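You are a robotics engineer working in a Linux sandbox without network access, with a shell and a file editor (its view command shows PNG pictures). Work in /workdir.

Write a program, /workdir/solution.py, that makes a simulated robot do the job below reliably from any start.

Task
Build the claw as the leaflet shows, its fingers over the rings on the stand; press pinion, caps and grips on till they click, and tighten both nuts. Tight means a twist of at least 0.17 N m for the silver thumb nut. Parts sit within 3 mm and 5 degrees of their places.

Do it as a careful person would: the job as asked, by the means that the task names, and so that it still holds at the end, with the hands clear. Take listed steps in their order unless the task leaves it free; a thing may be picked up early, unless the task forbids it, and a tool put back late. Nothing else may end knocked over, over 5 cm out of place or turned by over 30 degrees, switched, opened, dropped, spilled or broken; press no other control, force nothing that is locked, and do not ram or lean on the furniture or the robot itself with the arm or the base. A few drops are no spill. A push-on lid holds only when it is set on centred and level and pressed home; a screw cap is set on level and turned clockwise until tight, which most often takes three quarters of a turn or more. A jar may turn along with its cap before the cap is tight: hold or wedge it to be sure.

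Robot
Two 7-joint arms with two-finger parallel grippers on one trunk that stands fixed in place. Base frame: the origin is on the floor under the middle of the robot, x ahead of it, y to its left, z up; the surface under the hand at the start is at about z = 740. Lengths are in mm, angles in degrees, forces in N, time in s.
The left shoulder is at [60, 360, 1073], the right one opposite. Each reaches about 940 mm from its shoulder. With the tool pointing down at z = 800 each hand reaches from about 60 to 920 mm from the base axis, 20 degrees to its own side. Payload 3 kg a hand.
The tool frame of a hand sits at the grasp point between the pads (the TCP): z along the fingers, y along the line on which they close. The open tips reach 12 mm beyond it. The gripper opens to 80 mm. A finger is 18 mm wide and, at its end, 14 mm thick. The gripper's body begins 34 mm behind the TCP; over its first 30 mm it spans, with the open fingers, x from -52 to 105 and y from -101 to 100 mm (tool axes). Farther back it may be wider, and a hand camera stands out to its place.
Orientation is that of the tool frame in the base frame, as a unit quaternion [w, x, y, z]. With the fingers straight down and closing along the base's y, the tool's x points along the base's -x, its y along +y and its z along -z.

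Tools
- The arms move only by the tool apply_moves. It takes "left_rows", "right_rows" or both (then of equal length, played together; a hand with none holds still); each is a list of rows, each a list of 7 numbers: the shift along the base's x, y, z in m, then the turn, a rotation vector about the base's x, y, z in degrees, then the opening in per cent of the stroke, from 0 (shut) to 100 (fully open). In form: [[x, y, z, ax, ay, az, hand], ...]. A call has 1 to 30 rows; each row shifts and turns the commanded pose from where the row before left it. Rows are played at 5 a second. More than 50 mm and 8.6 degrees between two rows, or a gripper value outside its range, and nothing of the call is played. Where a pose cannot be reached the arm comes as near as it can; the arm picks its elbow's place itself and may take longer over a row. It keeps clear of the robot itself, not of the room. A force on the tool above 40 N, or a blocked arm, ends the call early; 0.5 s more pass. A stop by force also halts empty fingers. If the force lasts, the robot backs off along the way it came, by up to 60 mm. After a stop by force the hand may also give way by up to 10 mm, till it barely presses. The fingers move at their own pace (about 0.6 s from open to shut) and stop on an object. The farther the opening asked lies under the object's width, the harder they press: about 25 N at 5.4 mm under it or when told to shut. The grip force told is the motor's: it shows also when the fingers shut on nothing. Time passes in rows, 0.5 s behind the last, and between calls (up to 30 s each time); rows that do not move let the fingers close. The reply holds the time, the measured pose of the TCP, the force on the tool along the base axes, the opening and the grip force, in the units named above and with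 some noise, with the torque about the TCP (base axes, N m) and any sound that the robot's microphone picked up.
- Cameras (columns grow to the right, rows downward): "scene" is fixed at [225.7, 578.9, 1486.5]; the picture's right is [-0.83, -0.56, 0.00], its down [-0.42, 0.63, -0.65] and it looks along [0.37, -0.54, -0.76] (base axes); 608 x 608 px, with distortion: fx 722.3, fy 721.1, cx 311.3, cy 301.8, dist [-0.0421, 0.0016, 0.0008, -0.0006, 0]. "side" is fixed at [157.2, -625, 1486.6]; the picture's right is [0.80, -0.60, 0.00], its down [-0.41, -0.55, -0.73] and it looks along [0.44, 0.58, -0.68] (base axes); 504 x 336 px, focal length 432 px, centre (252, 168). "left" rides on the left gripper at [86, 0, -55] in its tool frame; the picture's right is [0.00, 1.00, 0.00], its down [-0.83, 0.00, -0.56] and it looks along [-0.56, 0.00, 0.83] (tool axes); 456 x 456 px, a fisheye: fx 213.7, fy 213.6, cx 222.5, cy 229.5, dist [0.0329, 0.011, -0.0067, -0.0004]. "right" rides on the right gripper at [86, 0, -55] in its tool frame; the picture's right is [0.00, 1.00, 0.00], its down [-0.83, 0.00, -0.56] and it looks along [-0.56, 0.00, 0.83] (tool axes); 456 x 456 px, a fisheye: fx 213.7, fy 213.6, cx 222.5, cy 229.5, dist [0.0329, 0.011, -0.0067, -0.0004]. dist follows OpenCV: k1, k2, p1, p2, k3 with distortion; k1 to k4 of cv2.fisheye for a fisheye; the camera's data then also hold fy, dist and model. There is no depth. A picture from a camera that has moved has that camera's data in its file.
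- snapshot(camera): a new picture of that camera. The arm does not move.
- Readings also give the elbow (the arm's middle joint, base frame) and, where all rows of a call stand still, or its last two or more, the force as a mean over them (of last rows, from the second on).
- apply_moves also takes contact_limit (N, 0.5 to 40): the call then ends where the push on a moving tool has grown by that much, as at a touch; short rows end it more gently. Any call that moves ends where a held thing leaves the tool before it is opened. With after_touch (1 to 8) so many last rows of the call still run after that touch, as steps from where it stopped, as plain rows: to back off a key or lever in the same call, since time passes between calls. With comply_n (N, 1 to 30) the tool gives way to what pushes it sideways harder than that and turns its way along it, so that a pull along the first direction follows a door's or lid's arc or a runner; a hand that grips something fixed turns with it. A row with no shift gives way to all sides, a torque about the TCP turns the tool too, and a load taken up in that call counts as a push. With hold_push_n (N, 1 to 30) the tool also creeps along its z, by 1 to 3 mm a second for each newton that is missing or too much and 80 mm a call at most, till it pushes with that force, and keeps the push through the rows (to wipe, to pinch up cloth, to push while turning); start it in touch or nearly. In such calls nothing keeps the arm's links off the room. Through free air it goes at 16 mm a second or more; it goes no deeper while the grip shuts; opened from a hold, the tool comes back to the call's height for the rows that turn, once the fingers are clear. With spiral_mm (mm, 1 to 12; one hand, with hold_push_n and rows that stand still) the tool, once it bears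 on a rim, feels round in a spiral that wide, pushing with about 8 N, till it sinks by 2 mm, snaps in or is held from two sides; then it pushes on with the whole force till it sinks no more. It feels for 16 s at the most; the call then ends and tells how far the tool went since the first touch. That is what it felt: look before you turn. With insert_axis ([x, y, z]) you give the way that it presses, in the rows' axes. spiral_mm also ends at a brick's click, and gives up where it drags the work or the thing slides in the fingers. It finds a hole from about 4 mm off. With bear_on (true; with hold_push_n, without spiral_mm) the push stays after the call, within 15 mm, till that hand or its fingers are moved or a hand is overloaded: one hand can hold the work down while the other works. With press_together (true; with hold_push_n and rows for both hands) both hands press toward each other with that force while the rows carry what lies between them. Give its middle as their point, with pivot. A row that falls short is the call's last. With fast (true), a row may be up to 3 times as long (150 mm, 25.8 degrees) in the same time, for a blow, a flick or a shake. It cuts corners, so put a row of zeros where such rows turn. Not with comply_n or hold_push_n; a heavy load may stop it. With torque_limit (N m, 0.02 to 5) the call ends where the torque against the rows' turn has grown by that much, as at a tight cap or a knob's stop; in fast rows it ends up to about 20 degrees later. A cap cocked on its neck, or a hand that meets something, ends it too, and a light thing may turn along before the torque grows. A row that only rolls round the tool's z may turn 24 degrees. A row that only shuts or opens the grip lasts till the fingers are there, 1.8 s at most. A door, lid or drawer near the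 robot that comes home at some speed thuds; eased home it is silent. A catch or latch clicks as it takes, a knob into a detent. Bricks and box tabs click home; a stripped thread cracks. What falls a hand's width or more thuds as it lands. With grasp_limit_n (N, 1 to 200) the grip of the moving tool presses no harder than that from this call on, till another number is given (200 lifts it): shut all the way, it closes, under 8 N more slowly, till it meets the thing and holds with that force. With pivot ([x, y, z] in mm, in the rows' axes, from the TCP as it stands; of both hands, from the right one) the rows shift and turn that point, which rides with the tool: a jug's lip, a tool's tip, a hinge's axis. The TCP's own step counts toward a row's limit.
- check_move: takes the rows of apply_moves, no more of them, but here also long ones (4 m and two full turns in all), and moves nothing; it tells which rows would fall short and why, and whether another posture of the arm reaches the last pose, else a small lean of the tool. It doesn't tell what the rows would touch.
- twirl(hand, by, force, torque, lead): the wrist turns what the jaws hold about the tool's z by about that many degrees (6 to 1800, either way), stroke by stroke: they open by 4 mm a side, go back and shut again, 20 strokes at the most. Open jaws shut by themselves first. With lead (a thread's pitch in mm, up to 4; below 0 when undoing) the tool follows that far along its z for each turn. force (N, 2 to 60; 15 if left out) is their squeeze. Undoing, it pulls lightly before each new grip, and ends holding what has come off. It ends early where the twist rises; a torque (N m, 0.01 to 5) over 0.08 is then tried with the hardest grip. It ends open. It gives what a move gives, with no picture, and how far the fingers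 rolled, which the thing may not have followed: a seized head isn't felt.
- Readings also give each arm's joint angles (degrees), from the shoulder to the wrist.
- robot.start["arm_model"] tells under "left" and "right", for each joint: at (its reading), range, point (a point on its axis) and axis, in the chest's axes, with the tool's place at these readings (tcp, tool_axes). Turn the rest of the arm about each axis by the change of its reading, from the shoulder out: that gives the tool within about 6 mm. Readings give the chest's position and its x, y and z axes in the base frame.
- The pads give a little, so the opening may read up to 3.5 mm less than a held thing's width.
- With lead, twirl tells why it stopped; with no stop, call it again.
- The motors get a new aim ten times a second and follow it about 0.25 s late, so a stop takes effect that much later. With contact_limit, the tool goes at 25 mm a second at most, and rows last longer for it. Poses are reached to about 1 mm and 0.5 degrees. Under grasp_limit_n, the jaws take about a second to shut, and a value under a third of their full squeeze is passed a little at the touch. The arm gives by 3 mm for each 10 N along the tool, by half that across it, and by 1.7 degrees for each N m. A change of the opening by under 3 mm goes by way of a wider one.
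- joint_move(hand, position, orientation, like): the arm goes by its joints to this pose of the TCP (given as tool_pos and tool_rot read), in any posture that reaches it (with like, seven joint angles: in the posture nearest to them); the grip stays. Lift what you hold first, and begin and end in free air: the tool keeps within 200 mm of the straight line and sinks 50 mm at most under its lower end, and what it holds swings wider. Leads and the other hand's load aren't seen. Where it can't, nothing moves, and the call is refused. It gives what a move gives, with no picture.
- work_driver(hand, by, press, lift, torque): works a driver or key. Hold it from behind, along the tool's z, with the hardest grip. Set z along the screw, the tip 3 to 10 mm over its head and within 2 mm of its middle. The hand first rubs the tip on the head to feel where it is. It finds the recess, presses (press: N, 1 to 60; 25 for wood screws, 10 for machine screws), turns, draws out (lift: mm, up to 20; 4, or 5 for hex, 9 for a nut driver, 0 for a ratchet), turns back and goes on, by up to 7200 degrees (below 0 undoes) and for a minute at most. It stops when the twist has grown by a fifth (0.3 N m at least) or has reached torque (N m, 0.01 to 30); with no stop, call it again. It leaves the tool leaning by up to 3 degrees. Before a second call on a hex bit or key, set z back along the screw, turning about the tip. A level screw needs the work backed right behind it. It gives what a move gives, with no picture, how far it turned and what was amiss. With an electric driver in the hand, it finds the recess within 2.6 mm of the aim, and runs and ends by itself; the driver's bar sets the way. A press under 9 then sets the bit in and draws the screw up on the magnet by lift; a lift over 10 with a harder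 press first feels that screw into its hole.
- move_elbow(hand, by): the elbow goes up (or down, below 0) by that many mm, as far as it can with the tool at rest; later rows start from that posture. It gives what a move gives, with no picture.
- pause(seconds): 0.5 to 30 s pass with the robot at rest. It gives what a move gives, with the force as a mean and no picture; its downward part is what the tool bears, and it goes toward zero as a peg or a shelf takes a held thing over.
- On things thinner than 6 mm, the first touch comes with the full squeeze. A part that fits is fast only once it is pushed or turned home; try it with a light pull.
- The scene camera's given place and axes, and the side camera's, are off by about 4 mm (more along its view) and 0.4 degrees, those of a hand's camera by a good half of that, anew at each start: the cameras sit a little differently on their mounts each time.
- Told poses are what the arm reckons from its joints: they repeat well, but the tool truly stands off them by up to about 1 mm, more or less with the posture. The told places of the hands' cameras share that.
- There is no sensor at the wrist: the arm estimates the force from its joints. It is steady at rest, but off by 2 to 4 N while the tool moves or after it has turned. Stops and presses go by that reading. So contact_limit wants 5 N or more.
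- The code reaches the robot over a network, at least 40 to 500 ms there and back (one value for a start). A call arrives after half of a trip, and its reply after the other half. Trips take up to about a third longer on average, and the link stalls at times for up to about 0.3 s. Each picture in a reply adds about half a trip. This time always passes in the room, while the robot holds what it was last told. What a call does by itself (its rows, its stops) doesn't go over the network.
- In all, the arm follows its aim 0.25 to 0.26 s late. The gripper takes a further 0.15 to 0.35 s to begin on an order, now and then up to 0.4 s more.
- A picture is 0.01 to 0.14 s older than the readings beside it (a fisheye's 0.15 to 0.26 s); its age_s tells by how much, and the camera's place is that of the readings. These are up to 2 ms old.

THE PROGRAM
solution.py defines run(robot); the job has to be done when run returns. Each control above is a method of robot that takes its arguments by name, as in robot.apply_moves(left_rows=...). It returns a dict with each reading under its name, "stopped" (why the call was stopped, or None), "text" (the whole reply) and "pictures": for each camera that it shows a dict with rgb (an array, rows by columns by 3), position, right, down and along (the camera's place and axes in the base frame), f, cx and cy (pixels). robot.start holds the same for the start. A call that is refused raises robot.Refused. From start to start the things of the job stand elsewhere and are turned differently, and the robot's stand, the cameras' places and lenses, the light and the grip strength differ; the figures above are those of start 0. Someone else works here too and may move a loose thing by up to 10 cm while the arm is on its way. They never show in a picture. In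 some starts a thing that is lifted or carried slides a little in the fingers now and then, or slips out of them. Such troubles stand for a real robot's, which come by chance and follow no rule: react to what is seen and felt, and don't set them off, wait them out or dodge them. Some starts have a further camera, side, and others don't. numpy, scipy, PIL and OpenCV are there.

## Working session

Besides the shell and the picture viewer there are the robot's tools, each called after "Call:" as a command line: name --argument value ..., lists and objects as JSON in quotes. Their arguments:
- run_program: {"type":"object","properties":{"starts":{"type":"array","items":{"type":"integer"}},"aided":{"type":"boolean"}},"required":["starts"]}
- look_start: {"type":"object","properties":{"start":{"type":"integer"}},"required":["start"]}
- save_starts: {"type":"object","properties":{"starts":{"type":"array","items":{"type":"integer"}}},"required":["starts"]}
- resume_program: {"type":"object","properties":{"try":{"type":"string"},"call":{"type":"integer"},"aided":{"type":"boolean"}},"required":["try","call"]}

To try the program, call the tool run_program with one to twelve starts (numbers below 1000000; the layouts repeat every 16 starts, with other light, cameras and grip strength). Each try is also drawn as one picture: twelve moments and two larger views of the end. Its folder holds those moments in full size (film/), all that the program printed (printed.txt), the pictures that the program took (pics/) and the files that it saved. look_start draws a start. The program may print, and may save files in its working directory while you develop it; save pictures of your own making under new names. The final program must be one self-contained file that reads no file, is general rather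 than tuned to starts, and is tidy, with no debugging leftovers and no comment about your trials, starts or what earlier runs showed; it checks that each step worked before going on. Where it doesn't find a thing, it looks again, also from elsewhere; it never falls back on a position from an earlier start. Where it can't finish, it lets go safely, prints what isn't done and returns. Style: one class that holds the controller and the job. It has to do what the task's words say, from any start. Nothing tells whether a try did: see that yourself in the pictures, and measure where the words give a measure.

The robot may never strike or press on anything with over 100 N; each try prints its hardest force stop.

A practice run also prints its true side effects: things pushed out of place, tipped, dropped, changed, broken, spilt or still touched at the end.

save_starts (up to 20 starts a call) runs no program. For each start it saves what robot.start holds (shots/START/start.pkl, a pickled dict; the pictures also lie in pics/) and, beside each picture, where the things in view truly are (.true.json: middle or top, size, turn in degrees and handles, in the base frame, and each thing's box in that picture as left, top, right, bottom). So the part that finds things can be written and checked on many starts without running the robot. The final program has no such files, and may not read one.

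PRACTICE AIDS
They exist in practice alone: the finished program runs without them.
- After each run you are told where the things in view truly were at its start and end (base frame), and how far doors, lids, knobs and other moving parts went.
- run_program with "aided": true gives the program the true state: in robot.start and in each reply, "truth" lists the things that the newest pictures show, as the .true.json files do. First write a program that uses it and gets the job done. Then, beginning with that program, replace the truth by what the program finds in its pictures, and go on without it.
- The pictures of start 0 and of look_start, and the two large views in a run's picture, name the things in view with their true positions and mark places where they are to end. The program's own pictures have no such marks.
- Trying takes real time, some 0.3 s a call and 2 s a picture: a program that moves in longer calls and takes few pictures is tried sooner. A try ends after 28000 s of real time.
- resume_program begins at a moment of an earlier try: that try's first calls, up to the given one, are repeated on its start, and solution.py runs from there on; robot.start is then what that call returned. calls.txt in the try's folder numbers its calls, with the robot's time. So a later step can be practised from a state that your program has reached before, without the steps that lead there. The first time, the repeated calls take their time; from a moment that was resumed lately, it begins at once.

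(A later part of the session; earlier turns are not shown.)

```bash
cd /workdir && cat src/a_geometry.py src/b_kit.py
```

```text
"""Builds the claw kit on its stand in the order of the leaflet.

Every thing is a small solid model whose edges are fitted to the hand cameras' pictures.
Lengths are in mm and angles in degrees; a pose is a 4 x 4 matrix.
"""
from collections import Counter
from contextlib import suppress
from functools import lru_cache
from itertools import chain, product
from types import SimpleNamespace

import cv2
import numpy as np
from scipy import ndimage
from scipy.optimize import least_squares
from scipy.spatial import ConvexHull
from scipy.spatial.transform import Rotation


# ---------------------------------------------------------------- poses

def pose(x=0.0, y=0.0, z=0.0, yaw=0.0, pitch=0.0, roll=0.0):
    matrix = twist((x, y, z, 0, 0, yaw))
    return matrix @ twist((0, 0, 0, 0, pitch, 0)) @ twist((0, 0, 0, roll, 0, 0)) if pitch or roll else matrix


def twist(vector):
    """The pose of a shift and a rotation vector."""
    matrix = np.eye(4)
    matrix[:3, :3] = cv2.Rodrigues(np.radians(np.asarray(vector[3:], float)))[0]
    matrix[:3, 3] = vector[:3]
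    return matrix


def untwist(matrix):
    return np.r_[matrix[:3, 3], Rotation.from_matrix(matrix[:3, :3]).as_rotvec(degrees=True)]


def inverse(matrix):
    return np.linalg.inv(matrix)


def apply(matrix, points):
    return np.asarray(points, float) @ matrix[:3, :3].T + matrix[:3, 3]


def distance(matrix, other):
    return np.linalg.norm((matrix - other)[:3, 3])


def heading(matrix):
    return np.degrees(np.arctan2(matrix[1, 0], matrix[0, 0]))


def lean(matrix):
    return np.degrees(np.arccos(np.clip(matrix[2, 2], -1, 1)))


def wrap(angle, period=360.0):
    return (angle + period / 2) % period - period / 2


def unit(vectors):
    return vectors / (np.linalg.norm(vectors, axis=-1, keepdims=True) + 1e-12)


def polar(radius, angle):
    angle = np.radians(angle)
    return np.stack([radius * np.cos(angle), radius * np.sin(angle)], -1)


# ---------------------------------------------------------------- solid models

def arc(x, y, radius, start=0, stop=360):
    count = int(abs(stop - start) / 7.5) + 1
    return polar(radius, np.linspace(start, stop, count, endpoint=stop - start != 360)) + (x, y)


def box(x0, x1, y0, y1, radius=0.0):
    if not radius:
        return np.array([(x1, y1), (x0, y1), (x0, y0), (x1, y0)], float)
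    corners = box(x0 + radius, x1 - radius, y0 + radius, y1 - radius)
    return np.vstack([arc(x, y, radius, 90 * i, 90 * i + 90) for i, (x, y) in enumerate(corners)])


def teeth(radius, angles):
    """The outline of gear teeth of module 2 on this pitch radius."""
    flank = [(-2.3, -1.6), (0, -1.4), (1.9, -0.5), (1.9, 0.5), (0, 1.4), (-2.3, 1.6)]
    return np.array([polar(radius + out, angle + np.degrees(side / (radius + out)))
                     for angle in angles for out, side in flank])


def along(line, step, closed=True):
    """Evenly spread points of a polyline, and its direction at each."""
    line = np.vstack([line, line[:1]]) if closed else np.asarray(line, float)
    sides = np.diff(line, axis=0)
    ends = np.r_[0, np.cumsum(np.linalg.norm(sides, axis=1))]
    count = max(int(ends[-1] / step), 12)
    at = (np.arange(count) + 0.5) * ends[-1] / count
    side = np.searchsorted(ends, at) - 1
    return line[side] + unit(sides)[side] * (at - ends[side])[:, None], unit(sides)[side]


def level(points, z):
    return np.c_[points, np.full(len(points), float(z))]


def prism(outline, low, high, top=1.0, foot=1.0, side=1.0):
    """An upright prism; top, foot and side say how far its edges are trusted in a picture."""
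    return SimpleNamespace(outline=outline, low=low, high=high, top=top, foot=foot, side=side)


def mark(line, z, facing=1, ink=0, closed=True):
    """A line on a level face: the rim of a hole or a label, or a light (1) or dark (-1) stroke."""
    return SimpleNamespace(line=line, z=z, facing=facing, ink=ink, closed=closed)


def solid(prisms, marks=(), step=1.0, cell=0.25):
    """Samples the edges of a model and rasters its footprints."""
    rows = []
    for body in prisms:
        body.points, direction = along(body.outline, step)
        body.normals = direction[:, ::-1] * (1, -1)
        for z, facing, weight in ((body.high, 1, body.top), (body.low, -1, body.foot)):
            if weight:
                rest = np.tile([facing, body.high - body.low, weight, 0], (len(direction), 1))
                rows.append(np.c_[level(body.points, z), level(direction, 0), level(body.normals, 0), rest])
        body.cell, body.corner = cell, body.outline.min(0) - 10
        cells = (body.outline - body.corner) / cell
        inside = np.zeros(tuple((cells.max(0) + 10 / cell).astype(int)), np.uint8)
        cv2.fillPoly(inside, [np.round(cells[:, ::-1] * 16).astype(np.int32)], 1, shift=4)
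        body.depth = (ndimage.distance_transform_edt(inside) - ndimage.distance_transform_edt(1 - inside)) * cell
    for item in marks:
        points, direction = along(item.line, step, item.closed)
        rest = np.tile([0, 0, 0, item.facing, 0, 3 if item.ink else 1, item.ink], (len(points), 1))
        rows.append(np.c_[level(points, item.z), level(direction, 0), rest])
    rows = np.vstack(rows)
    centre = np.average([np.r_[np.argwhere(body.depth > 0).mean(0) * cell + body.corner, (body.low + body.high) / 2]
                         for body in prisms], 0, [(body.depth > 0).sum() * (body.high - body.low) for body in prisms])
    return SimpleNamespace(prisms=prisms, cell=cell, step=step, points=rows[:, :3], tangents=rows[:, 3:6],
                           normals=rows[:, 6:9], facing=rows[:, 9], wall=rows[:, 10], weight=rows[:, 11],
                           ink=rows[:, 12], centre=centre)


def rests(shape, rolls, two_faced):
    """The poses in which a shape lies still on level ground, its centre over the origin; upright first."""
    faces = ConvexHull(shape.points - shape.centre).equations
    feet = -faces[:, :3] * faces[:, 3:]
    stable = faces[((feet @ faces[:, :3].T + faces[:, 3]).max(1) < 0.02) & ~(two_faced & (faces[:, 2] > 0.9))]
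    found = [pose(*-shape.centre[:2])]
    for x, y, z, depth in stable[np.argsort(-stable[:, 3])]:
        tip, way = np.degrees(np.arccos(np.clip(-z, -1, 1))), 0 if rolls else np.degrees(np.arctan2(y, x))
        rest = pose(z=-depth, yaw=way, pitch=tip) @ pose(yaw=-way) @ pose(*-shape.centre)
        if -depth < 22 and all(lean(rest @ inverse(other)) > 12 for other in found):
            found.append(rest)
    return found


def depth_in(body, points):
    """How far points lie within a prism's footprint; below 0 outside it."""
    cells = np.clip((points[..., :2] - body.corner) / body.cell + 0.5, 0, np.array(body.depth.shape) - 1).astype(int)
    return body.depth[cells[..., 0], cells[..., 1]]


def gap(points, things):
    """The least distance, up to 9 mm, from some points to things given as (shape, place); below 0 inside one."""
    least = 9.0
    for shape, place in things:
        local = (points - place[:3, 3]) @ place[:3, :3]
        for body in shape.prisms:
            apart = np.maximum(local[:, 2] - body.high, body.low - local[:, 2])
            near = apart < least
            if near.any():
                least = np.maximum(apart[near], -depth_in(body, local[near])).min(initial=least)
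            if least < -3:
                return least
    return least


def covered(shape, points, eye, margin):
    """Which points the shape, grown by the margin, hides from the eye (all in the shape's frame)."""
    rays = eye - points
    rise = np.where(np.abs(rays[:, 2]) < 1e-6, 1e-6, rays[:, 2])
    hidden = np.zeros(len(points), bool)
    for body in shape.prisms:
        ends = np.clip((np.array([[body.low - margin], [body.high + margin]]) - points[:, 2]) / rise, 0, 1)
        some = np.flatnonzero((ends[0] != ends[1]) & ~hidden)
        share = np.linspace(ends[0, some], ends[1, some], 14)
        hidden[some] = (depth_in(body, points[some] + share[..., None] * rays[some]) > -margin).any(0)
    return hidden


def edges_seen(shape, eye):
    """Points, directions, weights and inks of the edges that show from the eye (in the shape's frame)."""
    rays = eye - shape.points
    face = rays[:, 2] * shape.facing > 0
    slant = (unit(rays) * shape.normals).sum(1)
    wall = shape.wall * slant / np.linalg.norm(rays, axis=1)
    weight = shape.weight * (face | (slant > 0)) * np.where(face & (slant > 0), 0.5, 1)
    weight = weight * np.where((wall > 0.004) & (wall < 0.014), 0.3, 1)
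    rows = [np.c_[shape.points, shape.tangents, weight, shape.ink][weight > 0]]
    for body in shape.prisms:
        if body.side:
            front = ((eye[:2] - body.points) * body.normals).sum(1) > 0
            heights = np.arange(body.low + 1, body.high - 0.9, shape.step)
            for index in np.flatnonzero(front != np.roll(front, 1)):
                x, y = (body.points[index] + body.points[index - 1]) / 2
                rows.append(np.array([[x, y, z, 0, 0, 1, body.side, 0] for z in heights]))
    rows = np.vstack(rows)
    rows = rows[~covered(shape, rows[:, :3], eye, -2 * shape.cell)]
    return rows[:, :3], rows[:, 3:6], rows[:, 6], rows[:, 7]


# ---------------------------------------------------------------- the kit

STUDS = -34, 56


def holes(places, top, radius=2.75):
    return [mark(arc(x, y, radius), z, facing) for x, y in places for z, facing in ((top, 1), (0, -1))]


def capped(radius, height):
    return solid([prism(arc(0, 0, radius), 0, height - 1.3, top=0.6),
                  prism(arc(0, 0, radius - 1.3), height - 1.3, height, top=0.6, foot=0, side=0)],
                 [mark(arc(0, 0, 2.8), 0, -1)], step=0.7)


def finger(side):
    knee, tip = np.array([64.0, -12.1]), np.array([99.0, -26.9])
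    corner = polar(7.04, 73.2)
    outline = np.vstack([arc(0, 0, 7, 79.3, 259.3), knee - corner, arc(*tip, 7, -112.9, 67.1), knee + corner])
    return solid([prism((outline * (1, side))[::side], 0, 8),
                  prism(arc(tip[0], tip[1] * side, 3), 8, 22.5, top=0.3, foot=0.3)],
                 holes([(0, 0), (38, -7.2 * side)], 8))


def stand():
    deck = np.vstack([arc(80, 48, 10, 0, 90), [(-4, 58)], arc(-40, 40, 6, 108, 180), arc(-42, -3, 4, 180, 270),
                      [(-6.5, -7)], arc(-0.5, -52, 6, 180, 270), arc(80, -48, 10, 270, 360)])
    pivots = [(x, y * side, side) for x, y in ((0, 18.2), (38, 11)) for side in (1, -1)]
    prisms = [prism(deck, -4, -0.3, side=0), prism(box(-76, 166, -76, 76), -48, -35.3, side=0),
              prism(box(127, 153, -46, 46), -35, 7.7, side=0), prism(deck, -35, -4, 0, 0, 0),
              prism(box(-57.6, -11.6, -45.4, -19.4), -32, -16.5, 0, 0, 0)]
    prisms += [prism(arc(x, y, 2.5), 0, 9.4, 0, 0, 0) for x, y, _ in pivots]
    prisms += [prism(arc(x, 0, 2.5), 0, 22, 0, 0, 0) for x in STUDS]
    marks = [mark(polar(np.array([9, 56]), 35 * side) + (x, y), 0, ink=1, closed=False) for x, y, side in pivots]
    marks += [mark(arc(139.75, y, 9.95), 8.05, ink=-1) for y in (19.96, -19.96)]
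    return solid(prisms, marks, step=3, cell=0.5)


def tray(*ribs):
    rims = [box(-123, 123, y - 2, y + 2) for y in (-107, 107)] + [box(x - 2, x + 2, -109, 109) for x in (-121, 121)]
    return solid([prism(box(-123, 123, -109, 109, 8), 0, 4, top=0, side=0)] + [prism(rim, 0, 7.9, 0, 0, 0) for rim in rims]
                 + [prism(box(x - 2.5, x + 2.5, -80, -25), 4, 12, 0, 0, 0) for x in ribs],
                 [mark(box(-123, 123, -109, 109, 8), 7.5)], step=6, cell=0.5)


PIN = prism(arc(50, 0, 2.5), 8, 23.5, top=0.2, foot=0.2, side=0.5)
SHAPES = {
    'servo': solid([prism(box(-20, 20, -10, 10), 0, 30), prism(box(-27, 27, -9, 9), 20.5, 22.5, foot=0.3, side=0),
                    prism(arc(10, 0, 2.9), 30, 36, 0.5, 0.5, 0.5), prism(box(-38, -27, -4, 4), 19, 23, 0, 0, 0)],
                   [mark(box(-17.2, -3.8, -8.7, 8.7), 30.3)]),
    'arm': solid([prism(np.vstack([[(14.07, 6.5)], teeth(18, range(45, 326, 20)), [(14.07, -6.5)],
                                   arc(50, 0, 6.5, -90, 90)]), 0, 8, foot=0.5, side=0), PIN], holes([(0, 0)], 8)),
    'pinion': solid([prism(teeth(10, range(0, 360, 36)), 0, 8, side=0.3), prism(arc(0, 0, 6.8), 8, 15.7, foot=0)],
                    [mark(arc(0, 0, 3), 0, -1)], step=0.7),
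    'link': solid([prism(np.vstack([arc(0, 0, 6.5, 90, 270), arc(50, 0, 6.5, -90, 90)]), 0, 8), PIN],
                  holes([(0, 0)], 8)),
    'spacer': solid([prism(arc(0, 0, 6), 0, 10)], holes([(0, 0)], 10), step=0.7),
    'cover': solid([prism(box(-56, 56, -23, 23), 0, 5, side=0)], holes([(-45, 0), (45, 0)], 5), step=1.5),
    'nut': solid([prism(arc(0, 0, 11.7), 5, 13), prism(arc(0, 0, 5), 0, 5, 0, 0.3, 0)], holes([(0, 0)], 13, 2.6)),
    'left finger': finger(1),
    'right finger': finger(-1),
    'cap': capped(6.5, 11.9),
    'grip': capped(8.5, 18.9),
    'stand': stand(),
    'dark tray': tray(),
    'blue tray': tray(14.6, 70.6),
    'sheet': solid([prism(box(0, 200, -210, 210), -1, 0, foot=0, side=0)], step=4, cell=1),
    'easel': solid([prism(np.array([(-4, 0), (240, 0), (131, 265)], float), -209.5, 209.5)], step=20, cell=1),
}

# Redness, blueness and lightness beside the table's wood, and how far each may stray.
WHITE = (-0.1, 0.15, 0.35), (0.06, 0.07, 0.25)
ORANGE = (0.41, -0.3, -0.08), (0.1, 0.14, 0.4)
COLOURS = {
    'servo': ((-0.3, 0.58, -0.32), (0.12, 0.1, 0.4)), 'link': ((-0.7, 0.16, -0.15), (0.16, 0.09, 0.4)),
    'pinion': ((0.62, 0.2, -0.3), (0.2, 0.12, 0.4)), 'spacer': ((0.06, -0.2, -0.25), (0.09, 0.2, 0.45)),
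    'cover': ((0.08, -0.62, -0.03), (0.1, 0.2, 0.4)), 'grip': ((-0.12, 0.27, -0.68), (0.07, 0.08, 0.18)),
    'arm': WHITE, 'nut': WHITE, 'cap': WHITE, 'left finger': ORANGE, 'right finger': ORANGE,
    'stand': ((-0.14, 0.23, -0.08), (0.06, 0.07, 0.22)), 'dark tray': ((-0.12, 0.24, -0.5), (0.06, 0.08, 0.2)),
    'blue tray': ((-0.32, 0.39, -0.14), (0.08, 0.09, 0.35)),
}
# The turn after which a part looks the same again.
PERIODS = dict.fromkeys(SHAPES, 360) | {'cover': 180, 'pinion': 36, 'spacer': 0, 'nut': 0, 'cap': 0, 'grip': 0}


def hold(x, y, width, low, high, yaw=0.0, cost=0.0):
    """A spot for the jaws on a part, between two heights; yaw None is round, and cost None not good for fitting."""
    return SimpleNamespace(x=x, y=y, width=width, low=low, high=high, yaw=yaw, cost=cost)


def finger_holds(side):
    return ([hold(x, -0.189 * x * side, 14, 1.3, 8, -10.7 * side, cost)
             for x, cost in ((50, 0), (58, 1), (42, 2), (30, None), (18, None), (6, None))]
            + [hold(x, (15 - 0.423 * x) * side, 14, 1.3, 8, -22.9 * side, None) for x in (76, 90)]
            + [hold(99, -26.9 * side, 6, 10, 23, None, None)])


PIN_HOLD = hold(50, 0, 5, 10, 24, None, None)
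HOLDS = {
    'servo': [hold(15.5, 0, 20, 21, 30)] + [hold(x, 0, 20, 16, 30, 0, None) for x in (0, -8, 8, -15, 15)]
    + [hold(10, 0, 6, 31.3, 36, None, None), hold(0, 0, 40, 1.3, 12, 90, None)],
    'arm': [hold(x, 0, 13, 1.3, 8, 0, cost) for x, cost in ((31, 0), (37, 2), (44, 5))]
    + [hold(0, 0, 40, 1.3, 8, yaw, None) for yaw in (-5, 15, -25)] + [PIN_HOLD],
    'link': [hold(x, 0, 13, 1.3, 8, 0, abs(x - 36) / 5) for x in (36, 30, 42, 24, 16, 8)] + [PIN_HOLD],
    'cover': [hold(x, 0, 46, -0.8, 5, 0, abs(x) / 4) for x in (0, -12, 12)],
    'left finger': finger_holds(1), 'right finger': finger_holds(-1),
    'pinion': [hold(0, 0, 14, 9.2, 16, None), hold(0, 0, 24, 1.3, 8, None, None)],
    'spacer': [hold(0, 0, 12, 4.7, 10, None), hold(0, 0, 12, 1.3, 10, None, None)],
    'nut': [hold(0, 0, 24, 4.5, 13, None)], 'cap': [hold(0, 0, 13, 2.5, 11.5, None)],
    'grip': [hold(0, 0, 17, 4.7, 19, None)],
}
RESTS = {kind: rests(SHAPES[kind], PERIODS[kind] < 180, kind in ('spacer', 'cover')) for kind in HOLDS}
# How far above its place a part meets what it goes on.
ENTRIES = {'servo': 15, 'arm': 9.5, 'pinion': 8, 'link': 9.5, 'spacer': 22, 'cover': 12, 'nut': 7,
           'left finger': 16, 'right finger': 16, 'cap': 8, 'grip': 15}
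BARS, FINGERS = ('arm', 'link'), ('left finger', 'right finger')
RIDERS = FINGERS + ('cap', 'grip')
# How far a part that is in place may shift, rise and turn, and the parts whose play moves the place of another.
PLAY = {'servo': (0.2, 0, 0.6), 'arm': (0.15, 0, 4), 'pinion': (0.3, 0, 4), 'link': (0.15, 0, 4),
        'spacer': (0.5, 0, 0), 'cover': (0.5, 0, 0.5), 'nut': (0.2, 2, 0), 'left finger': (1, 0, 1.5),
        'right finger': (1, 0, 1.5), 'cap': (0.5, 0, 0), 'grip': (1, 0, 0)}
SUPPORTS = {'arm': ('arm',), 'pinion': ('servo', 'arm'), 'cap': FINGERS, 'grip': FINGERS}
PRESSED = 'pinion', 'cap', 'grip'
# How far above its place a part is let go: the jaws have no room beside a spacer there, and a nut meets its thread.
RELEASES = dict.fromkeys(HOLDS, 0) | {'spacer': 5, 'nut': 5}
# Where a part that does not go on is tried next: ahead of the aim, beside it, and turned by so many of its steps.
FEELS = [(0, 0, 0), (0.9, 0, 1), (-0.9, 0, -1), (0, 0.9, -0.5), (0, -0.9, 0.5), (1.8, 0, 0), (-1.8, 0, 0)]
TURNS = {'pinion': 6, 'arm': 1.5}

# The leaflet's steps: each part and its place on the stand.
LEAFLET = [('servo', pose(-34.6, -32.4, -31)), ('arm', pose(0, 18.2, 0, 35)), ('arm', pose(0, -18.2, 0, -35)),
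           ('pinion', pose(-24.6, -32.4, 0, 12)), ('link', pose(38, 11, 0, 35)), ('link', pose(38, -11, 0, -35)),
           ('spacer', pose(56, 0, 0)), ('spacer', pose(-34, 0, 0)), ('cover', pose(11, 0, 10)),
           ('nut', pose(-34, 0, 15)), ('nut', pose(56, 0, 15)),
           ('left finger', pose(40.96, 46.88, 8)), ('right finger', pose(40.96, -46.88, 8)),
           ('cap', pose(78.96, 39.68, 16)), ('cap', pose(78.96, -39.68, 16)),
           ('cap', pose(40.96, 46.88, 16)), ('cap', pose(40.96, -46.88, 16)),
           ('grip', pose(139.96, 19.98, 16)), ('grip', pose(139.96, -19.98, 16))]


def side_of(seat):
    return np.sign(seat[1, 3])


def leeway(part, reach):
    """Places that a part on the stand may have taken: as the claw swings by up to this angle, or along its thread."""
    angles = swing(part) + np.arange(-reach, reach + 0.1, 5 / 7)
    if part.kind in RIDERS:
        line = 35 * side_of(part.seat)
        return [pose(*polar(50, line + angle) - polar(50, line)) @ part.seat for angle in angles]
    if part.kind in BARS + ('pinion',):
        return [part.seat @ pose(yaw=angle) for angle in angles]
    return [pose(z=z) @ part.seat for z in (np.arange(0, 5.1, 0.5) if part.kind == 'nut' else [0])]


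def swing(part):
    """The angle by which a part has turned off its seat; of one that rides on an arm and a link, theirs."""
    if part.kind not in RIDERS:
        return heading(inverse(part.seat) @ part.place)
    line = 35 * side_of(part.seat)
    x, y = polar(50, line) + (part.place - part.seat)[:2, 3]
    return np.degrees(np.arctan2(y, x)) - line


def astray(part, due):
    """How far a riding part is off its seat, or the pin of an arm or link off the swing that is due."""
    return distance(part.place, part.seat) if part.kind in RIDERS else 50 * np.radians(abs(swing(part) - due))
```

```bash
cd /workdir && cat src/c_vision.py src/d_table.py
```

```text
# ---------------------------------------------------------------- pictures

def project(lens, points):
    """Pixels of points given in the axes of a hand's fisheye camera."""
    aside = np.hypot(points[..., 0], points[..., 1]) + 1e-9
    angle = np.arctan2(aside, points[..., 2])
    scale = angle * np.polyval(np.r_[lens['dist'][::-1], 1], np.minimum(angle * angle, 2.5)) / aside
    return points[..., :2] * scale[..., None] * (lens['f'], lens['fy']) + (lens['cx'], lens['cy'])


def pixels(view, points):
    return project(view.lens, apply(inverse(view.camera), points))


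def sample(image, places, mode=cv2.INTER_LINEAR):
    return cv2.remap(image, places.astype(np.float32), None, mode, borderMode=cv2.BORDER_REPLICATE)


def in_sight(view, points):
    """Which points lie in the picture and are not behind the hand itself."""
    places = pixels(view, points)
    size = np.array(view.rgb.shape[1::-1])
    good = ((places > 5) & (places < size - 6)).all(-1)
    good &= np.linalg.norm(places - (view.lens['cx'], view.lens['cy']), axis=-1) < 1.1 * view.lens['f']
    eye = apply(inverse(view.tool), view.camera[:3, 3])
    rays = apply(inverse(view.tool), points) - eye + 1e-9
    half = view.width / 2
    blocks = [((-30, -105, -120), (21, 105, -31))]
    for side in (1, -1):
        blocks += [((-9.6, side * (half - 0.3), -5), (9.6, side * (half + 15), 11.8)),
                   ((-11.5, side * (half + 7), -14), (11.5, side * (half + 23), -3.5)),
                   ((-11.5, side * (half + 12), -35), (11.5, side * (half + 28), -13))]
    for corners in blocks:
        first, second = ((np.array(corner) - eye) / rays for corner in corners)
        enter, leave = np.minimum(first, second).max(-1), np.maximum(first, second).min(-1)
        good &= (enter > leave) | (enter > 1) | (leave < 0)
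    return good


def outline(view, shape, place, others=()):
    """The edges of a shape at this place that the view shows; others are (shape, place) that may hide them."""
    eye = view.camera[:3, 3]
    points, tangents, weight, ink = edges_seen(shape, apply(inverse(place), eye))
    world = apply(place, points)
    good = in_sight(view, world)
    for other, there in others:
        good &= ~covered(other, apply(inverse(there), world), apply(inverse(there), eye), 1.0)
    at = pixels(view, world[good])
    ahead = unit(pixels(view, apply(place, points[good] + 0.1 * tangents[good])) - at)
    return SimpleNamespace(view=view, points=points[good], at=at, across=ahead[:, ::-1] * (1, -1),
                           weight=weight[good], ink=ink[good])


def grain(image, floor):
    """Edge direction at each pixel as a doubled angle, of length near 1 wherever the edge is distinct."""
    image = cv2.GaussianBlur(np.log(image + 20), (0, 0), 0.7)
    gx, gy = (cv2.Scharr(image, cv2.CV_32F, *order, scale=1 / 32) for order in ((1, 0), (0, 1)))
    xx, yy, xy = (gx * gx).mean(2), (gy * gy).mean(2), (gx * gy).mean(2)
    power = xx + yy + 1e-12
    return np.dstack([xx - yy, 2 * xy]) / (power + floor * np.sqrt(power))[..., None]


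def doubled(normals):
    return np.stack([normals[:, 0] ** 2 - normals[:, 1] ** 2, 2 * normals[:, 0] * normals[:, 1]], -1)


def agreement(views, shape, place, shifts=np.zeros((1, 3)), others=()):
    """How well the pictures' edges follow the shape's, from 0 to 1, for each of these shifts of its place."""
    total, weight = np.zeros(len(shifts)), 5.0
    for view in views:
        seen = outline(view, shape, place, others)
        if len(seen.at):
            world = apply(place, seen.points)
            slopes = np.stack([pixels(view, world + axis) - seen.at for axis in np.eye(3)])
            field = sample(view.grain, seen.at + np.tensordot(shifts, slopes, 1))
            total += np.tensordot(field, doubled(seen.across) * seen.weight[:, None], 2)
            weight += seen.weight.sum()
    return total / weight


def search(views, shape, places, shifts, others=()):
    """The best shift of each of these places as (agreement, place), the best first."""
    found = []
    for place in places:
        scores = agreement(views, shape, place, shifts, others)
        found.append((scores.max(), pose(*shifts[scores.argmax()]) @ place))
    return sorted(found, key=lambda item: -item[0])


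def lattice(reach, step, first=(1, 0, 0), second=(0, 1, 0)):
    ticks = np.arange(-int(reach / step), int(reach / step) + 1) * step
    return (ticks[:, None, None] * np.array(first) + ticks[:, None] * np.array(second)).reshape(-1, 3)


def snap_to_edges(seen, reach):
    """Moves each outline point across its edge to the nearest clear step or stroke in the picture."""
    steps = np.arange(-reach - 4, reach + 4.01, 0.25)
    profile = sample(seen.view.rgb, seen.at[:, None] + seen.across[:, None] * steps[:, None], cv2.INTER_CUBIC)
    slope = 4 * np.sqrt((ndimage.gaussian_filter1d(profile, 2, axis=1, order=1) ** 2).mean(2))
    bend = -20 * ndimage.gaussian_filter1d(profile.mean(2), 4.5, axis=1, order=2, mode='nearest', truncate=6)
    answer = np.where(seen.ink[:, None] == 0, slope, bend * seen.ink[:, None])[:, 15:-15]
    steps, middle = steps[16:-16], answer[:, 1:-1]
    peaks = (middle > answer[:, :-2]) & (middle >= answer[:, 2:]) & (middle > 0)
    best = (peaks * middle * np.exp(-0.8 * (steps / reach) ** 2)).argmax(1)
    rows = np.arange(len(best))
    before, peak, after = (answer[rows, best + i] for i in range(3))
    offset = steps[best] + np.clip(0.125 * (before - after) / (before - 2 * peak + after - 1e-9), -0.25, 0.25)
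    seen.at = seen.at + seen.across * offset[:, None]
    parallel = (sample(seen.view.grain, seen.at[None])[0] * doubled(seen.across)).sum(1)
    parallel = np.where(seen.ink == 0, np.clip(parallel * 1.5, 0, 1), 1)
    seen.trust = peaks[rows, best] * parallel * peak ** 2 / (peak ** 2 + 16)


def refine(views, shape, place, slack, others=(), prior=None, frame=None):
    """Fits a shape to the pictures' edges, straying from the prior by about the slack (in the frame's six axes).

    Returns the place and the share of the outline that lies on an edge.
    """
    prior = place if prior is None else prior
    state = untwist(inverse(prior) @ place)
    local = np.eye(4) if frame is None else inverse(frame) @ prior
    strays = np.array([untwist(local @ twist(axis) @ inverse(local)) for axis in np.eye(6)]) / np.maximum(slack, 1e-3)
    stiffness, share = strays @ strays.T, 0.0
    for reach in (3, 2, 1.5, 1.25):
        found = [outline(view, shape, prior @ twist(state), others) for view in views]
        found = [seen for seen in found if len(seen.at)]
        if not found:
            break
        for seen in found:
            snap_to_edges(seen, reach)

        def misses(trial):
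            return np.concatenate([((pixels(seen.view, apply(prior @ twist(trial), seen.points)) - seen.at)
                                    * seen.across).sum(1) for seen in found])

        weight = np.concatenate([seen.weight for seen in found])
        trust = weight * np.concatenate([seen.trust for seen in found])
        miss = misses(state)
        slopes = np.stack([(misses(state + 0.01 * axis) - miss) / 0.01 for axis in np.eye(6)], 1)
        for _ in range(5):
            pull = slopes.T * trust / (1 + (miss / (0.3 * reach)) ** 2) / 0.5 ** 2
            step = -np.linalg.solve(pull @ slopes + stiffness, pull @ miss + stiffness @ state)
            state, miss = state + step, miss + slopes @ step
        share = (trust * np.exp(-(miss / 0.8) ** 2)).sum() / (weight.sum() + 3)
    return prior @ twist(state), share


def fit_held(view, kind, held):
    """The place in the tool of a part that was gripped so, and the share of its outline that lies on an edge."""
    shape, place, jaw_plane = SHAPES[kind], view.tool @ held, view.tool[:3, ::2].T
    if kind == 'pinion':
        place = search([view], shape, [place @ pose(yaw=yaw) for yaw in range(-8, 9)], lattice(0, 1))[0][1]
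    if PERIODS[kind] < 180:
        seen, share = refine([view], shape, place, (0.2, 0.2, 0.5, 0.3, 0.3, kind == 'pinion'))
        return inverse(view.tool) @ seen, share
    seen, share = refine([view], shape, place, (0.2 if kind == 'servo' else 0.6, 0.3, 0.3, 0.3, 0.3, 1), frame=view.tool)
    tipped = [view.tool @ pose(z=8, pitch=pitch) @ pose(z=-8) @ held for pitch in range(-8, 9)]
    start = search([view], shape, tipped, lattice(3.5, 0.5, *jaw_plane))[0][1]
    slid, better = refine([view], shape, start, (2, 0.3, 2, 0.3, 3, 1), prior=place, frame=view.tool)
    if better > share + 0.04:
        seen, share = slid, better
    return inverse(view.tool) @ seen, share


def pad_edges(width):
    """Points on the edges of the dark jaw pads (tool axes), and a step off the pad from each."""
    points, outward = [], []
    for side in (1, -1):
        for start, end, off in (((9, 9, -2.5), (9, 9, 8.5), (0, 1, 0)), ((6, 8, -4.5), (-7, 8, -4.5), (0, 1, 0)),
                                ((9, 1, 10.6), (9, 7.5, 10.6), (0, 0, 1)),
                                ((-8.3, 1.5, -4.5), (-8.3, 6.5, -4.5), (-1, 0, 0))):
            points.append((np.linspace(start, end, 12) + (0.3, width / 2, -1.5)) * (1, side, 1))
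            outward.append(np.tile(np.multiply(off, (1, side, 1)), (12, 1)))
    return np.array(points), np.array(outward)


def fit_mount(views, mount):
    """Shifts the camera's mount, and turns it about the tool's z, till the pads lie as in the pictures."""
    image = cv2.GaussianBlur(np.mean([view.rgb.mean(2) for view in views], 0), (0, 0), 0.6)
    points, outward = pad_edges(np.mean([view.width for view in views]))

    def moved(state):
        return pose(yaw=state[3]) @ mount @ pose(*state[:3])

    def places(state, where=points):
        return project(views[0].lens, apply(inverse(moved(state)), where))

    state = np.zeros(4)
    across = unit(np.gradient(places(state), axis=1))[..., ::-1] * (1, -1)
    across *= np.sign((across * (places(state, points + outward) - places(state))).sum(-1, keepdims=True))
    across = across.reshape(-1, 2)
    shifts = np.mgrid[-7:7.1:0.5, -7:7.1:0.5, -12:12.1:1].reshape(3, -1).T
    at = project(views[0].lens, apply(inverse(mount), points.reshape(-1, 3)) - shifts[:, None])
    contrast = np.log((sample(image, at + 1.2 * across) + 10) / (sample(image, at - 1.2 * across) + 10))
    state[:3] = shifts[np.minimum(contrast, 0.6).sum(1).argmax()]
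    steps = np.arange(-1.5, 1.51, 0.125)
    for _ in range(4):
        at = places(state).reshape(-1, 2)
        line = at[:, None] + across[:, None] * steps[:, None]
        rise = np.subtract(*(sample(image, line + half * across[:, None], cv2.INTER_CUBIC) for half in (0.5, -0.5)))
        top = np.maximum(rise - 0.75 * rise.max(1, keepdims=True), 0)
        offset = top @ steps / (top.sum(1) + 1e-6)
        weight = np.clip(rise.max(1) / 10, 0, 1) / np.sqrt(1 + (offset / 0.5) ** 2)
        slopes = np.stack([((places(state + 0.01 * axis).reshape(-1, 2) - at) * across).sum(1) / 0.01
                           for axis in np.eye(4)], 1)
        state += np.linalg.lstsq(slopes * weight[:, None], offset * weight, rcond=None)[0]
    return moved(state)


def tune_mount(views, mount, stand):
    """Corrects the mount till all views put the stand in one level place; returns the mount and that place."""
    seen = []
    for view in views:
        place = search([view], SHAPES['stand'], [stand], lattice(6, 0.5))[0][1]
        seen.append(inverse(view.camera) @ refine([view], SHAPES['stand'], place, (3, 3, 3, 1, 1, 3))[0])

    def misses(state):
        apart = [untwist(inverse(stand @ pose(*state[6:])) @ view.tool @ twist(state[:6]) @ mount @ local)
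                 for view, local in zip(views, seen)]
        return np.append(np.divide(apart, (0.15, 0.15, 0.3, 0.1, 0.1, 0.1)), state[:6] / (0.3, 0.3, 0.01, 1, 1, 0.01))

    state = least_squares(misses, np.zeros(10)).x
    return twist(state[:6]) @ mount, stand @ pose(*state[6:])

# ---------------------------------------------------------------- the table from above

TABLE = 740.0
DECK = TABLE + 48
CORNER = np.array([260, -624])
SIZE = (800, 1248)


def whiten(views):
    """Gives each view the gain that turns the table's wood to a grey of 1."""
    for hand in {view.hand for view in views}:
        own = [view for view in views if view.hand == hand]
        colours = np.vstack([cv2.blur(view.rgb, (5, 5))[30:260:5, 120:340:5].reshape(-1, 3) for view in own]) + 1
        tints = np.log(colours[:, ::2] / colours[:, 1:2])
        warm = (tints[:, 0] - tints[:, 1] > 0.05) & (colours[:, 1] > 50)
        wood = np.median(colours[warm, 1]) * np.exp(np.insert(np.median(tints[warm], 0), 1, 0))
        for view in own:
            view.wood = wood


def from_above(views, heights):
    """The views blended on a surface, a pixel to the mm: its tints, and the grain of its edges."""
    ground = level(np.mgrid[3.5:SIZE[0]:8, 3.5:SIZE[1]:8].reshape(2, -1).T + CORNER, np.min(heights))
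    ground = ground.reshape(SIZE[0] // 8, -1, 3)
    above = np.broadcast_to(np.float32(heights - np.min(heights)), SIZE)
    total = np.full(SIZE + (6,), 1e-12, np.float32) * np.float32((1, 1, 1, 0, 0, 1))
    for view in views:
        steep = unit(view.camera[:3, 3] - ground)[..., 2]
        steep *= (steep > 0.55) & ndimage.binary_erosion(in_sight(view, ground))
        for rows, columns in ndimage.find_objects(np.uint8(steep > 0)):
            fine = np.s_[8 * rows.start:8 * rows.stop, 8 * columns.start:8 * columns.stop]
            low, high = (pixels(view, ground[rows, columns] + (0, 0, z)) for z in (0, 1))
            places, slopes, share = (cv2.resize(np.float32(item), None, fx=8, fy=8)
                                     for item in (low, high - low, steep[rows, columns] ** 14))
            image = sample(view.rgb, places + slopes * above[fine][..., None])
            layers = [image / np.float32(view.wood), grain(image, 0.02), np.ones_like(share)]
            total[fine] += np.dstack(layers) * share[..., None]
    total /= total[..., 5:]
    tints = tint(cv2.blur(total[..., :3], (3, 3)))
    tints[..., 2] -= lighting(tints)
    return SimpleNamespace(tints=tints, grain=total[..., 3:5] * np.float32((-1, 1)))


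def lighting(tints):
    """The lightness of the wood round each pixel."""
    coarse = tints[4::8, 4::8]
    wood = np.float32((np.abs(coarse[..., :2]) < (0.05, 0.07)).all(-1) & coarse[..., :2].any(-1))
    light, weight = (cv2.GaussianBlur(layer, (0, 0), 6) for layer in (coarse[..., 2] * wood, wood))
    return cv2.resize(light / (weight + 1e-3), None, fx=8, fy=8)


def tint(colours):
    """Redness, blueness and lightness, as logarithms."""
    red, green, blue = np.moveaxis(np.log(np.maximum(colours, 0) + 0.08), -1, 0)
    return np.stack([red - green, blue - green, (red + green + blue) / 3], -1)


def likeness(tints, kind):
    colour, spread = np.float32(COLOURS[kind])
    return np.exp(-0.5 * (((tints - colour) / spread) ** 2).sum(-1))


def nearest(views, point, count):
    """The views that show this point from closest by."""
    seeing = [view for view in views if in_sight(view, np.array([point]))[0]]
    return sorted(seeing, key=lambda view: np.linalg.norm(view.camera[:3, 3] - point))[:count]


def paint(canvas, polygon, value):
    cv2.fillPoly(canvas, [np.round((polygon[:, 1::-1] - CORNER[::-1]) * 16).astype(np.int32)], value, shift=4)


def best_rectangle(weights, length, width, yaws):
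    """The place of the rectangle that holds most of the weights and has least of them round it."""
    small = cv2.resize(weights.astype(np.float32), None, fx=0.25, fy=0.25, interpolation=cv2.INTER_AREA)
    cells = level(np.mgrid[-45:46, -45:46].reshape(2, -1).T * 4, 0)
    found = []
    for yaw in yaws:
        outside = (np.abs(apply(pose(yaw=-yaw), cells)[:, :2]) - (length / 2, width / 2)).max(1)
        sums = cv2.filter2D(small, -1, ((outside < 0) * 2.0 - (outside < 12)).reshape(91, 91))
        x, y = np.array(np.unravel_index(sums.argmax(), sums.shape)) * 4 + 1.5 + CORNER
        found.append((sums.max(), pose(x, y, TABLE, yaw)))
    return max(found, key=lambda item: item[0])[1]


def find_trays(views):
    """The two trays, as (shape, place)."""
    tints, trays = from_above(views, TABLE + 7).tints, []
    for kind in ('blue tray', 'dark tray'):
        place = best_rectangle(likeness(tints, kind), 246, 218, range(-90, 90, 3))
        close = nearest(views, place[:3, 3], 4)
        place = search(close, SHAPES[kind], [place @ pose(yaw=yaw) for yaw in (-1, 0, 1)], lattice(3, 1))[0][1]
        trays.append((SHAPES[kind], refine(close, SHAPES[kind], place, (3, 3, 0, 0, 0, 2))[0]))
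    return trays


def find_stand(views, trays):
    """The place of the stand, and the share of its outline that was seen."""
    dark = likeness(from_above(views, DECK).tints, 'stand')
    for _, place in trays:
        paint(dark, apply(place, level(box(-140, 140, -125, 125), 0)), 0)
    middle = best_rectangle(dark, 150, 116, range(-45, 46, 3))
    close = nearest(views, middle[:3, 3], 3)
    places = [middle @ pose(yaw=yaw) @ pose(-13, 0, DECK - TABLE) for yaw in np.arange(-7.5, 8, 0.75)]
    place = search(close, SHAPES['stand'], places, lattice(16, 1))[0][1]
    return refine(close, SHAPES['stand'], place, (3, 3, 0, 0, 0, 2))


def find_leaflet(views, stand):
    """The middle of the leaflet's foot, which is where the paper begins beyond the stand."""
    tints = from_above(views, TABLE).tints
    paper = np.minimum(tints[..., 2], 0.6) + 2 * np.minimum(tints[..., 1] - tints[..., 0], 0.15)
    grid = np.stack(np.meshgrid(np.arange(150, 330), np.arange(-380, 381, 4), [0], indexing='ij'), -1)[:, :, 0]
    found = []
    for yaw in np.arange(-12, 12.1, 0.5):
        frame = pose(*stand[:2, 3], TABLE, yaw)
        strip = sample(paper, (apply(frame, grid)[..., :2] - CORNER)[..., ::-1])
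        rise = ndimage.uniform_filter1d(np.clip(strip[4:] - strip[:-4], -0.3, 0.3), 105, axis=1, mode='constant')
        row, column = np.unravel_index(rise.argmax(), rise.shape)
        found.append((rise.max(), frame @ pose(*grid[row + 2, column])))
    foot, slope = max(found, key=lambda item: item[0])[1], pose(pitch=-63)
    sheet = search(views, SHAPES['sheet'], [foot @ slope], lattice(10, 1))[0][1]
    sheet = refine(views, SHAPES['sheet'], sheet, (3, 3, 0, 0, 0, 1), frame=foot)[0]
    return sheet @ inverse(slope)


def cells_of(points):
    return tuple(np.moveaxis(np.clip(points[..., :2] - CORNER + 0.5, 0, np.array(SIZE) - 1).astype(int), -1, 0))


def relief_of(things):
    """The heights of the table and of upright things on it."""
    relief = np.full(SIZE, TABLE, np.float32)
    tops = [apply(place, level(body.outline, body.high)) for shape, place in things for body in shape.prisms]
    for top in sorted(tops, key=lambda points: points[0, 2]):
        paint(relief, top, top[0, 2])
    return relief


def lyings(relief, kind, place):
    """The ways in which the part may lie here: flat on most of the ground under it, or over a step in it."""
    centre, points = apply(place, SHAPES[kind].centre), apply(place, SHAPES[kind].points)
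    lifts, low = relief[cells_of(points)] - points[:, 2], points[:, 2].min()
    found = [pose(z=np.percentile(relief[cells_of(points[points[:, 2] < low + 1.5])], 50, method='nearest') - low) @ place]
    faces = ConvexHull(np.vstack([np.c_[(points - centre)[:, :2], lifts], (0, 0, lifts.min() - 50)])).equations
    faces = faces[faces[:, 2] > 0.75]
    for spot in ((0, 0), (3, 0), (-3, 0), (0, 3), (0, -3))[:5 * len(faces)]:
        x, y, z, offset = faces[((faces[:, :2] @ spot + faces[:, 3]) / faces[:, 2]).argmax()]
        tip = unit(np.array([-y, x, 0])) * np.degrees(np.arccos(min(z, 1)))
        lying = twist(np.r_[centre - (0, 0, offset / z), tip]) @ pose(*-centre) @ place
        if all(np.abs(untwist(inverse(other) @ lying)).max() > 1.5 for other in found):
            found.append(lying)
    return found


def inside_of(kind):
    """Points just under the top of a part's main body, beside the label if it has one."""
    body = SHAPES[kind].prisms[0]
    points = np.argwhere(body.depth[::6, ::6] > (0 if kind == 'pinion' else 2)) * 6 * SHAPES[kind].cell + body.corner
    return level(points[(points[:, 0] > -2) | (kind != 'servo')], body.high - 2)


def colour_match(views, kind, place):
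    """How much of the part's silhouette has the part's colour, from 0 to 1."""
    points = apply(place, inside_of(kind))
    likes = [likeness(tint(sample(view.rgb, pixels(view, points)[None])[0] / view.wood), kind)[in_sight(view, points)]
             for view in views]
    return np.mean(np.concatenate(likes + [[0]]) > 0.08)


def sightings(layer, kind, rest, allowed, count):
    """Places where the table, seen from above, shows the part's colour and its outline in this resting pose."""
    points, tangents, _, _ = edges_seen(SHAPES[kind], apply(inverse(rest), (0, 0, 1e4)))
    points, tangents, inner = apply(rest, points), tangents @ rest[:3, :3].T, apply(rest, inside_of(kind))
    height = 2 * round(np.percentile(points[:, 2], 60) / 2)
    some = np.flatnonzero(np.abs(points[:, 2] - height) < 5)
    some = some[::len(some) // 70 + 1]
    top = layer(height)
    grains, colour = top.grain.view(np.complex64)[..., 0], np.minimum(1.5 * likeness(top.tints, kind) ** 0.5, 1)
    radius = np.linalg.norm(points[:, :2], axis=1).max()
    period = max(PERIODS[kind], 1) if abs(rest[2, 2]) > 0.99 else 360
    yaws = np.arange(0, period, min(130 / radius, 9 if period > 36 else 4))
    gate = (cv2.blur(colour, (11, 11)) * cv2.blur(np.abs(grains), (int(radius) + 8,) * 2) ** 0.5 * allowed).ravel()
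    middles = np.flatnonzero(gate > 0.1)
    middles = np.sort(middles[np.argsort(-gate[middles])[:min(500000 // len(yaws), 30000)]])

    def under(image, offsets):
        return image.take(middles[:, None] + np.round(offsets[:, :2]).astype(int) @ (SIZE[1], 1), mode='clip')

    scores = []
    for yaw in yaws:
        wanted = doubled(apply(pose(yaw=yaw + 90), tangents[some])) @ (1, -1j)
        edges = (under(grains, apply(pose(yaw=yaw), points[some])) @ np.complex64(wanted / np.abs(wanted).sum())).real
        filled = under(colour, apply(pose(yaw=yaw), inner[::len(inner) // 24 + 1])).mean(1)
        scores.append((edges + (0.5 if kind == 'pinion' else 0.02)) * filled ** 2)
    scores, middles, places = np.array(scores), np.stack(np.unravel_index(middles, SIZE), -1) + CORNER, []
    while len(places) < count and scores.max(initial=0) > 0.05:
        turn, best = np.unravel_index(scores.argmax(), scores.shape)
        places.append(pose(*middles[best], 0, yaws[turn]) @ rest)
        scores[np.ix_(np.abs(wrap(yaws - yaws[turn], period)) < 90,
                      np.linalg.norm(middles - middles[best], axis=1) < max(10, 0.7 * radius))] = 0
    return places


def fit_part(views, relief, kind, rest, reach):
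    """Fits a part that lies within this reach of a resting pose. Its score runs from 0 to 1."""
    shape, fits = SHAPES[kind], []
    turn = 5 if PERIODS[kind] or abs(rest[2, 2]) < 0.99 else 0
    for tipped, place in enumerate(lyings(relief, kind, rest)):
        places = [place @ pose(yaw=yaw) for yaw in (range(-18, 18, 3) if kind == 'pinion' else [0])]
        start = search(views, shape, places, lattice(reach, 0.5))[0][1]
        slack = (3, 3, 0.5, 2, 2, turn) if lean(place @ inverse(rest)) > 1 else (3, 3, 0, 0, 0, turn)
        fitted, share = refine(views, shape, start, slack, frame=pose(*apply(start, shape.centre)))
        turned = pose(yaw=heading(fitted @ inverse(place))) @ rest
        share *= (0.9 if tipped else 1) * (1.4 if kind == 'pinion' else 1)
        fits.append(SimpleNamespace(kind=kind, place=fitted, share=share, moves=0,
                                    rest=pose(*apply(fitted, shape.centre) - apply(turned, shape.centre)) @ turned))
    part = max(fits, key=lambda fit: fit.share)
    part.score = part.share * colour_match(views, kind, part.place) ** 0.5 * (1 if lean(rest) < 1 else 0.8)
    return part


def find_parts(views, relief, wanted, floor, upright):
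    """All that may be a wanted part on ground of about this height; upright leaves out those that lie otherwise."""
    layer = lru_cache(2)(lambda height: from_above(views, np.clip(relief, floor, floor + 4) + height))
    allowed, found = (relief >= floor) & (relief < floor + 12.3), []
    for kind, count in wanted.items():
        for rest in RESTS[kind][:1 if upright else None]:
            for place in sightings(layer, kind, rest, allowed, count + 4):
                close = nearest(views, apply(place, SHAPES[kind].centre) + (0, 0, floor), 4)
                close = [view for view in close if view.hand == close[0].hand]
                found.append(fit_part(close[:3], relief, kind, place, 2.5))
    return found


def solids(parts, frame=np.eye(4)):
    return [(SHAPES[part.kind], frame @ part.place) for part in parts]
```

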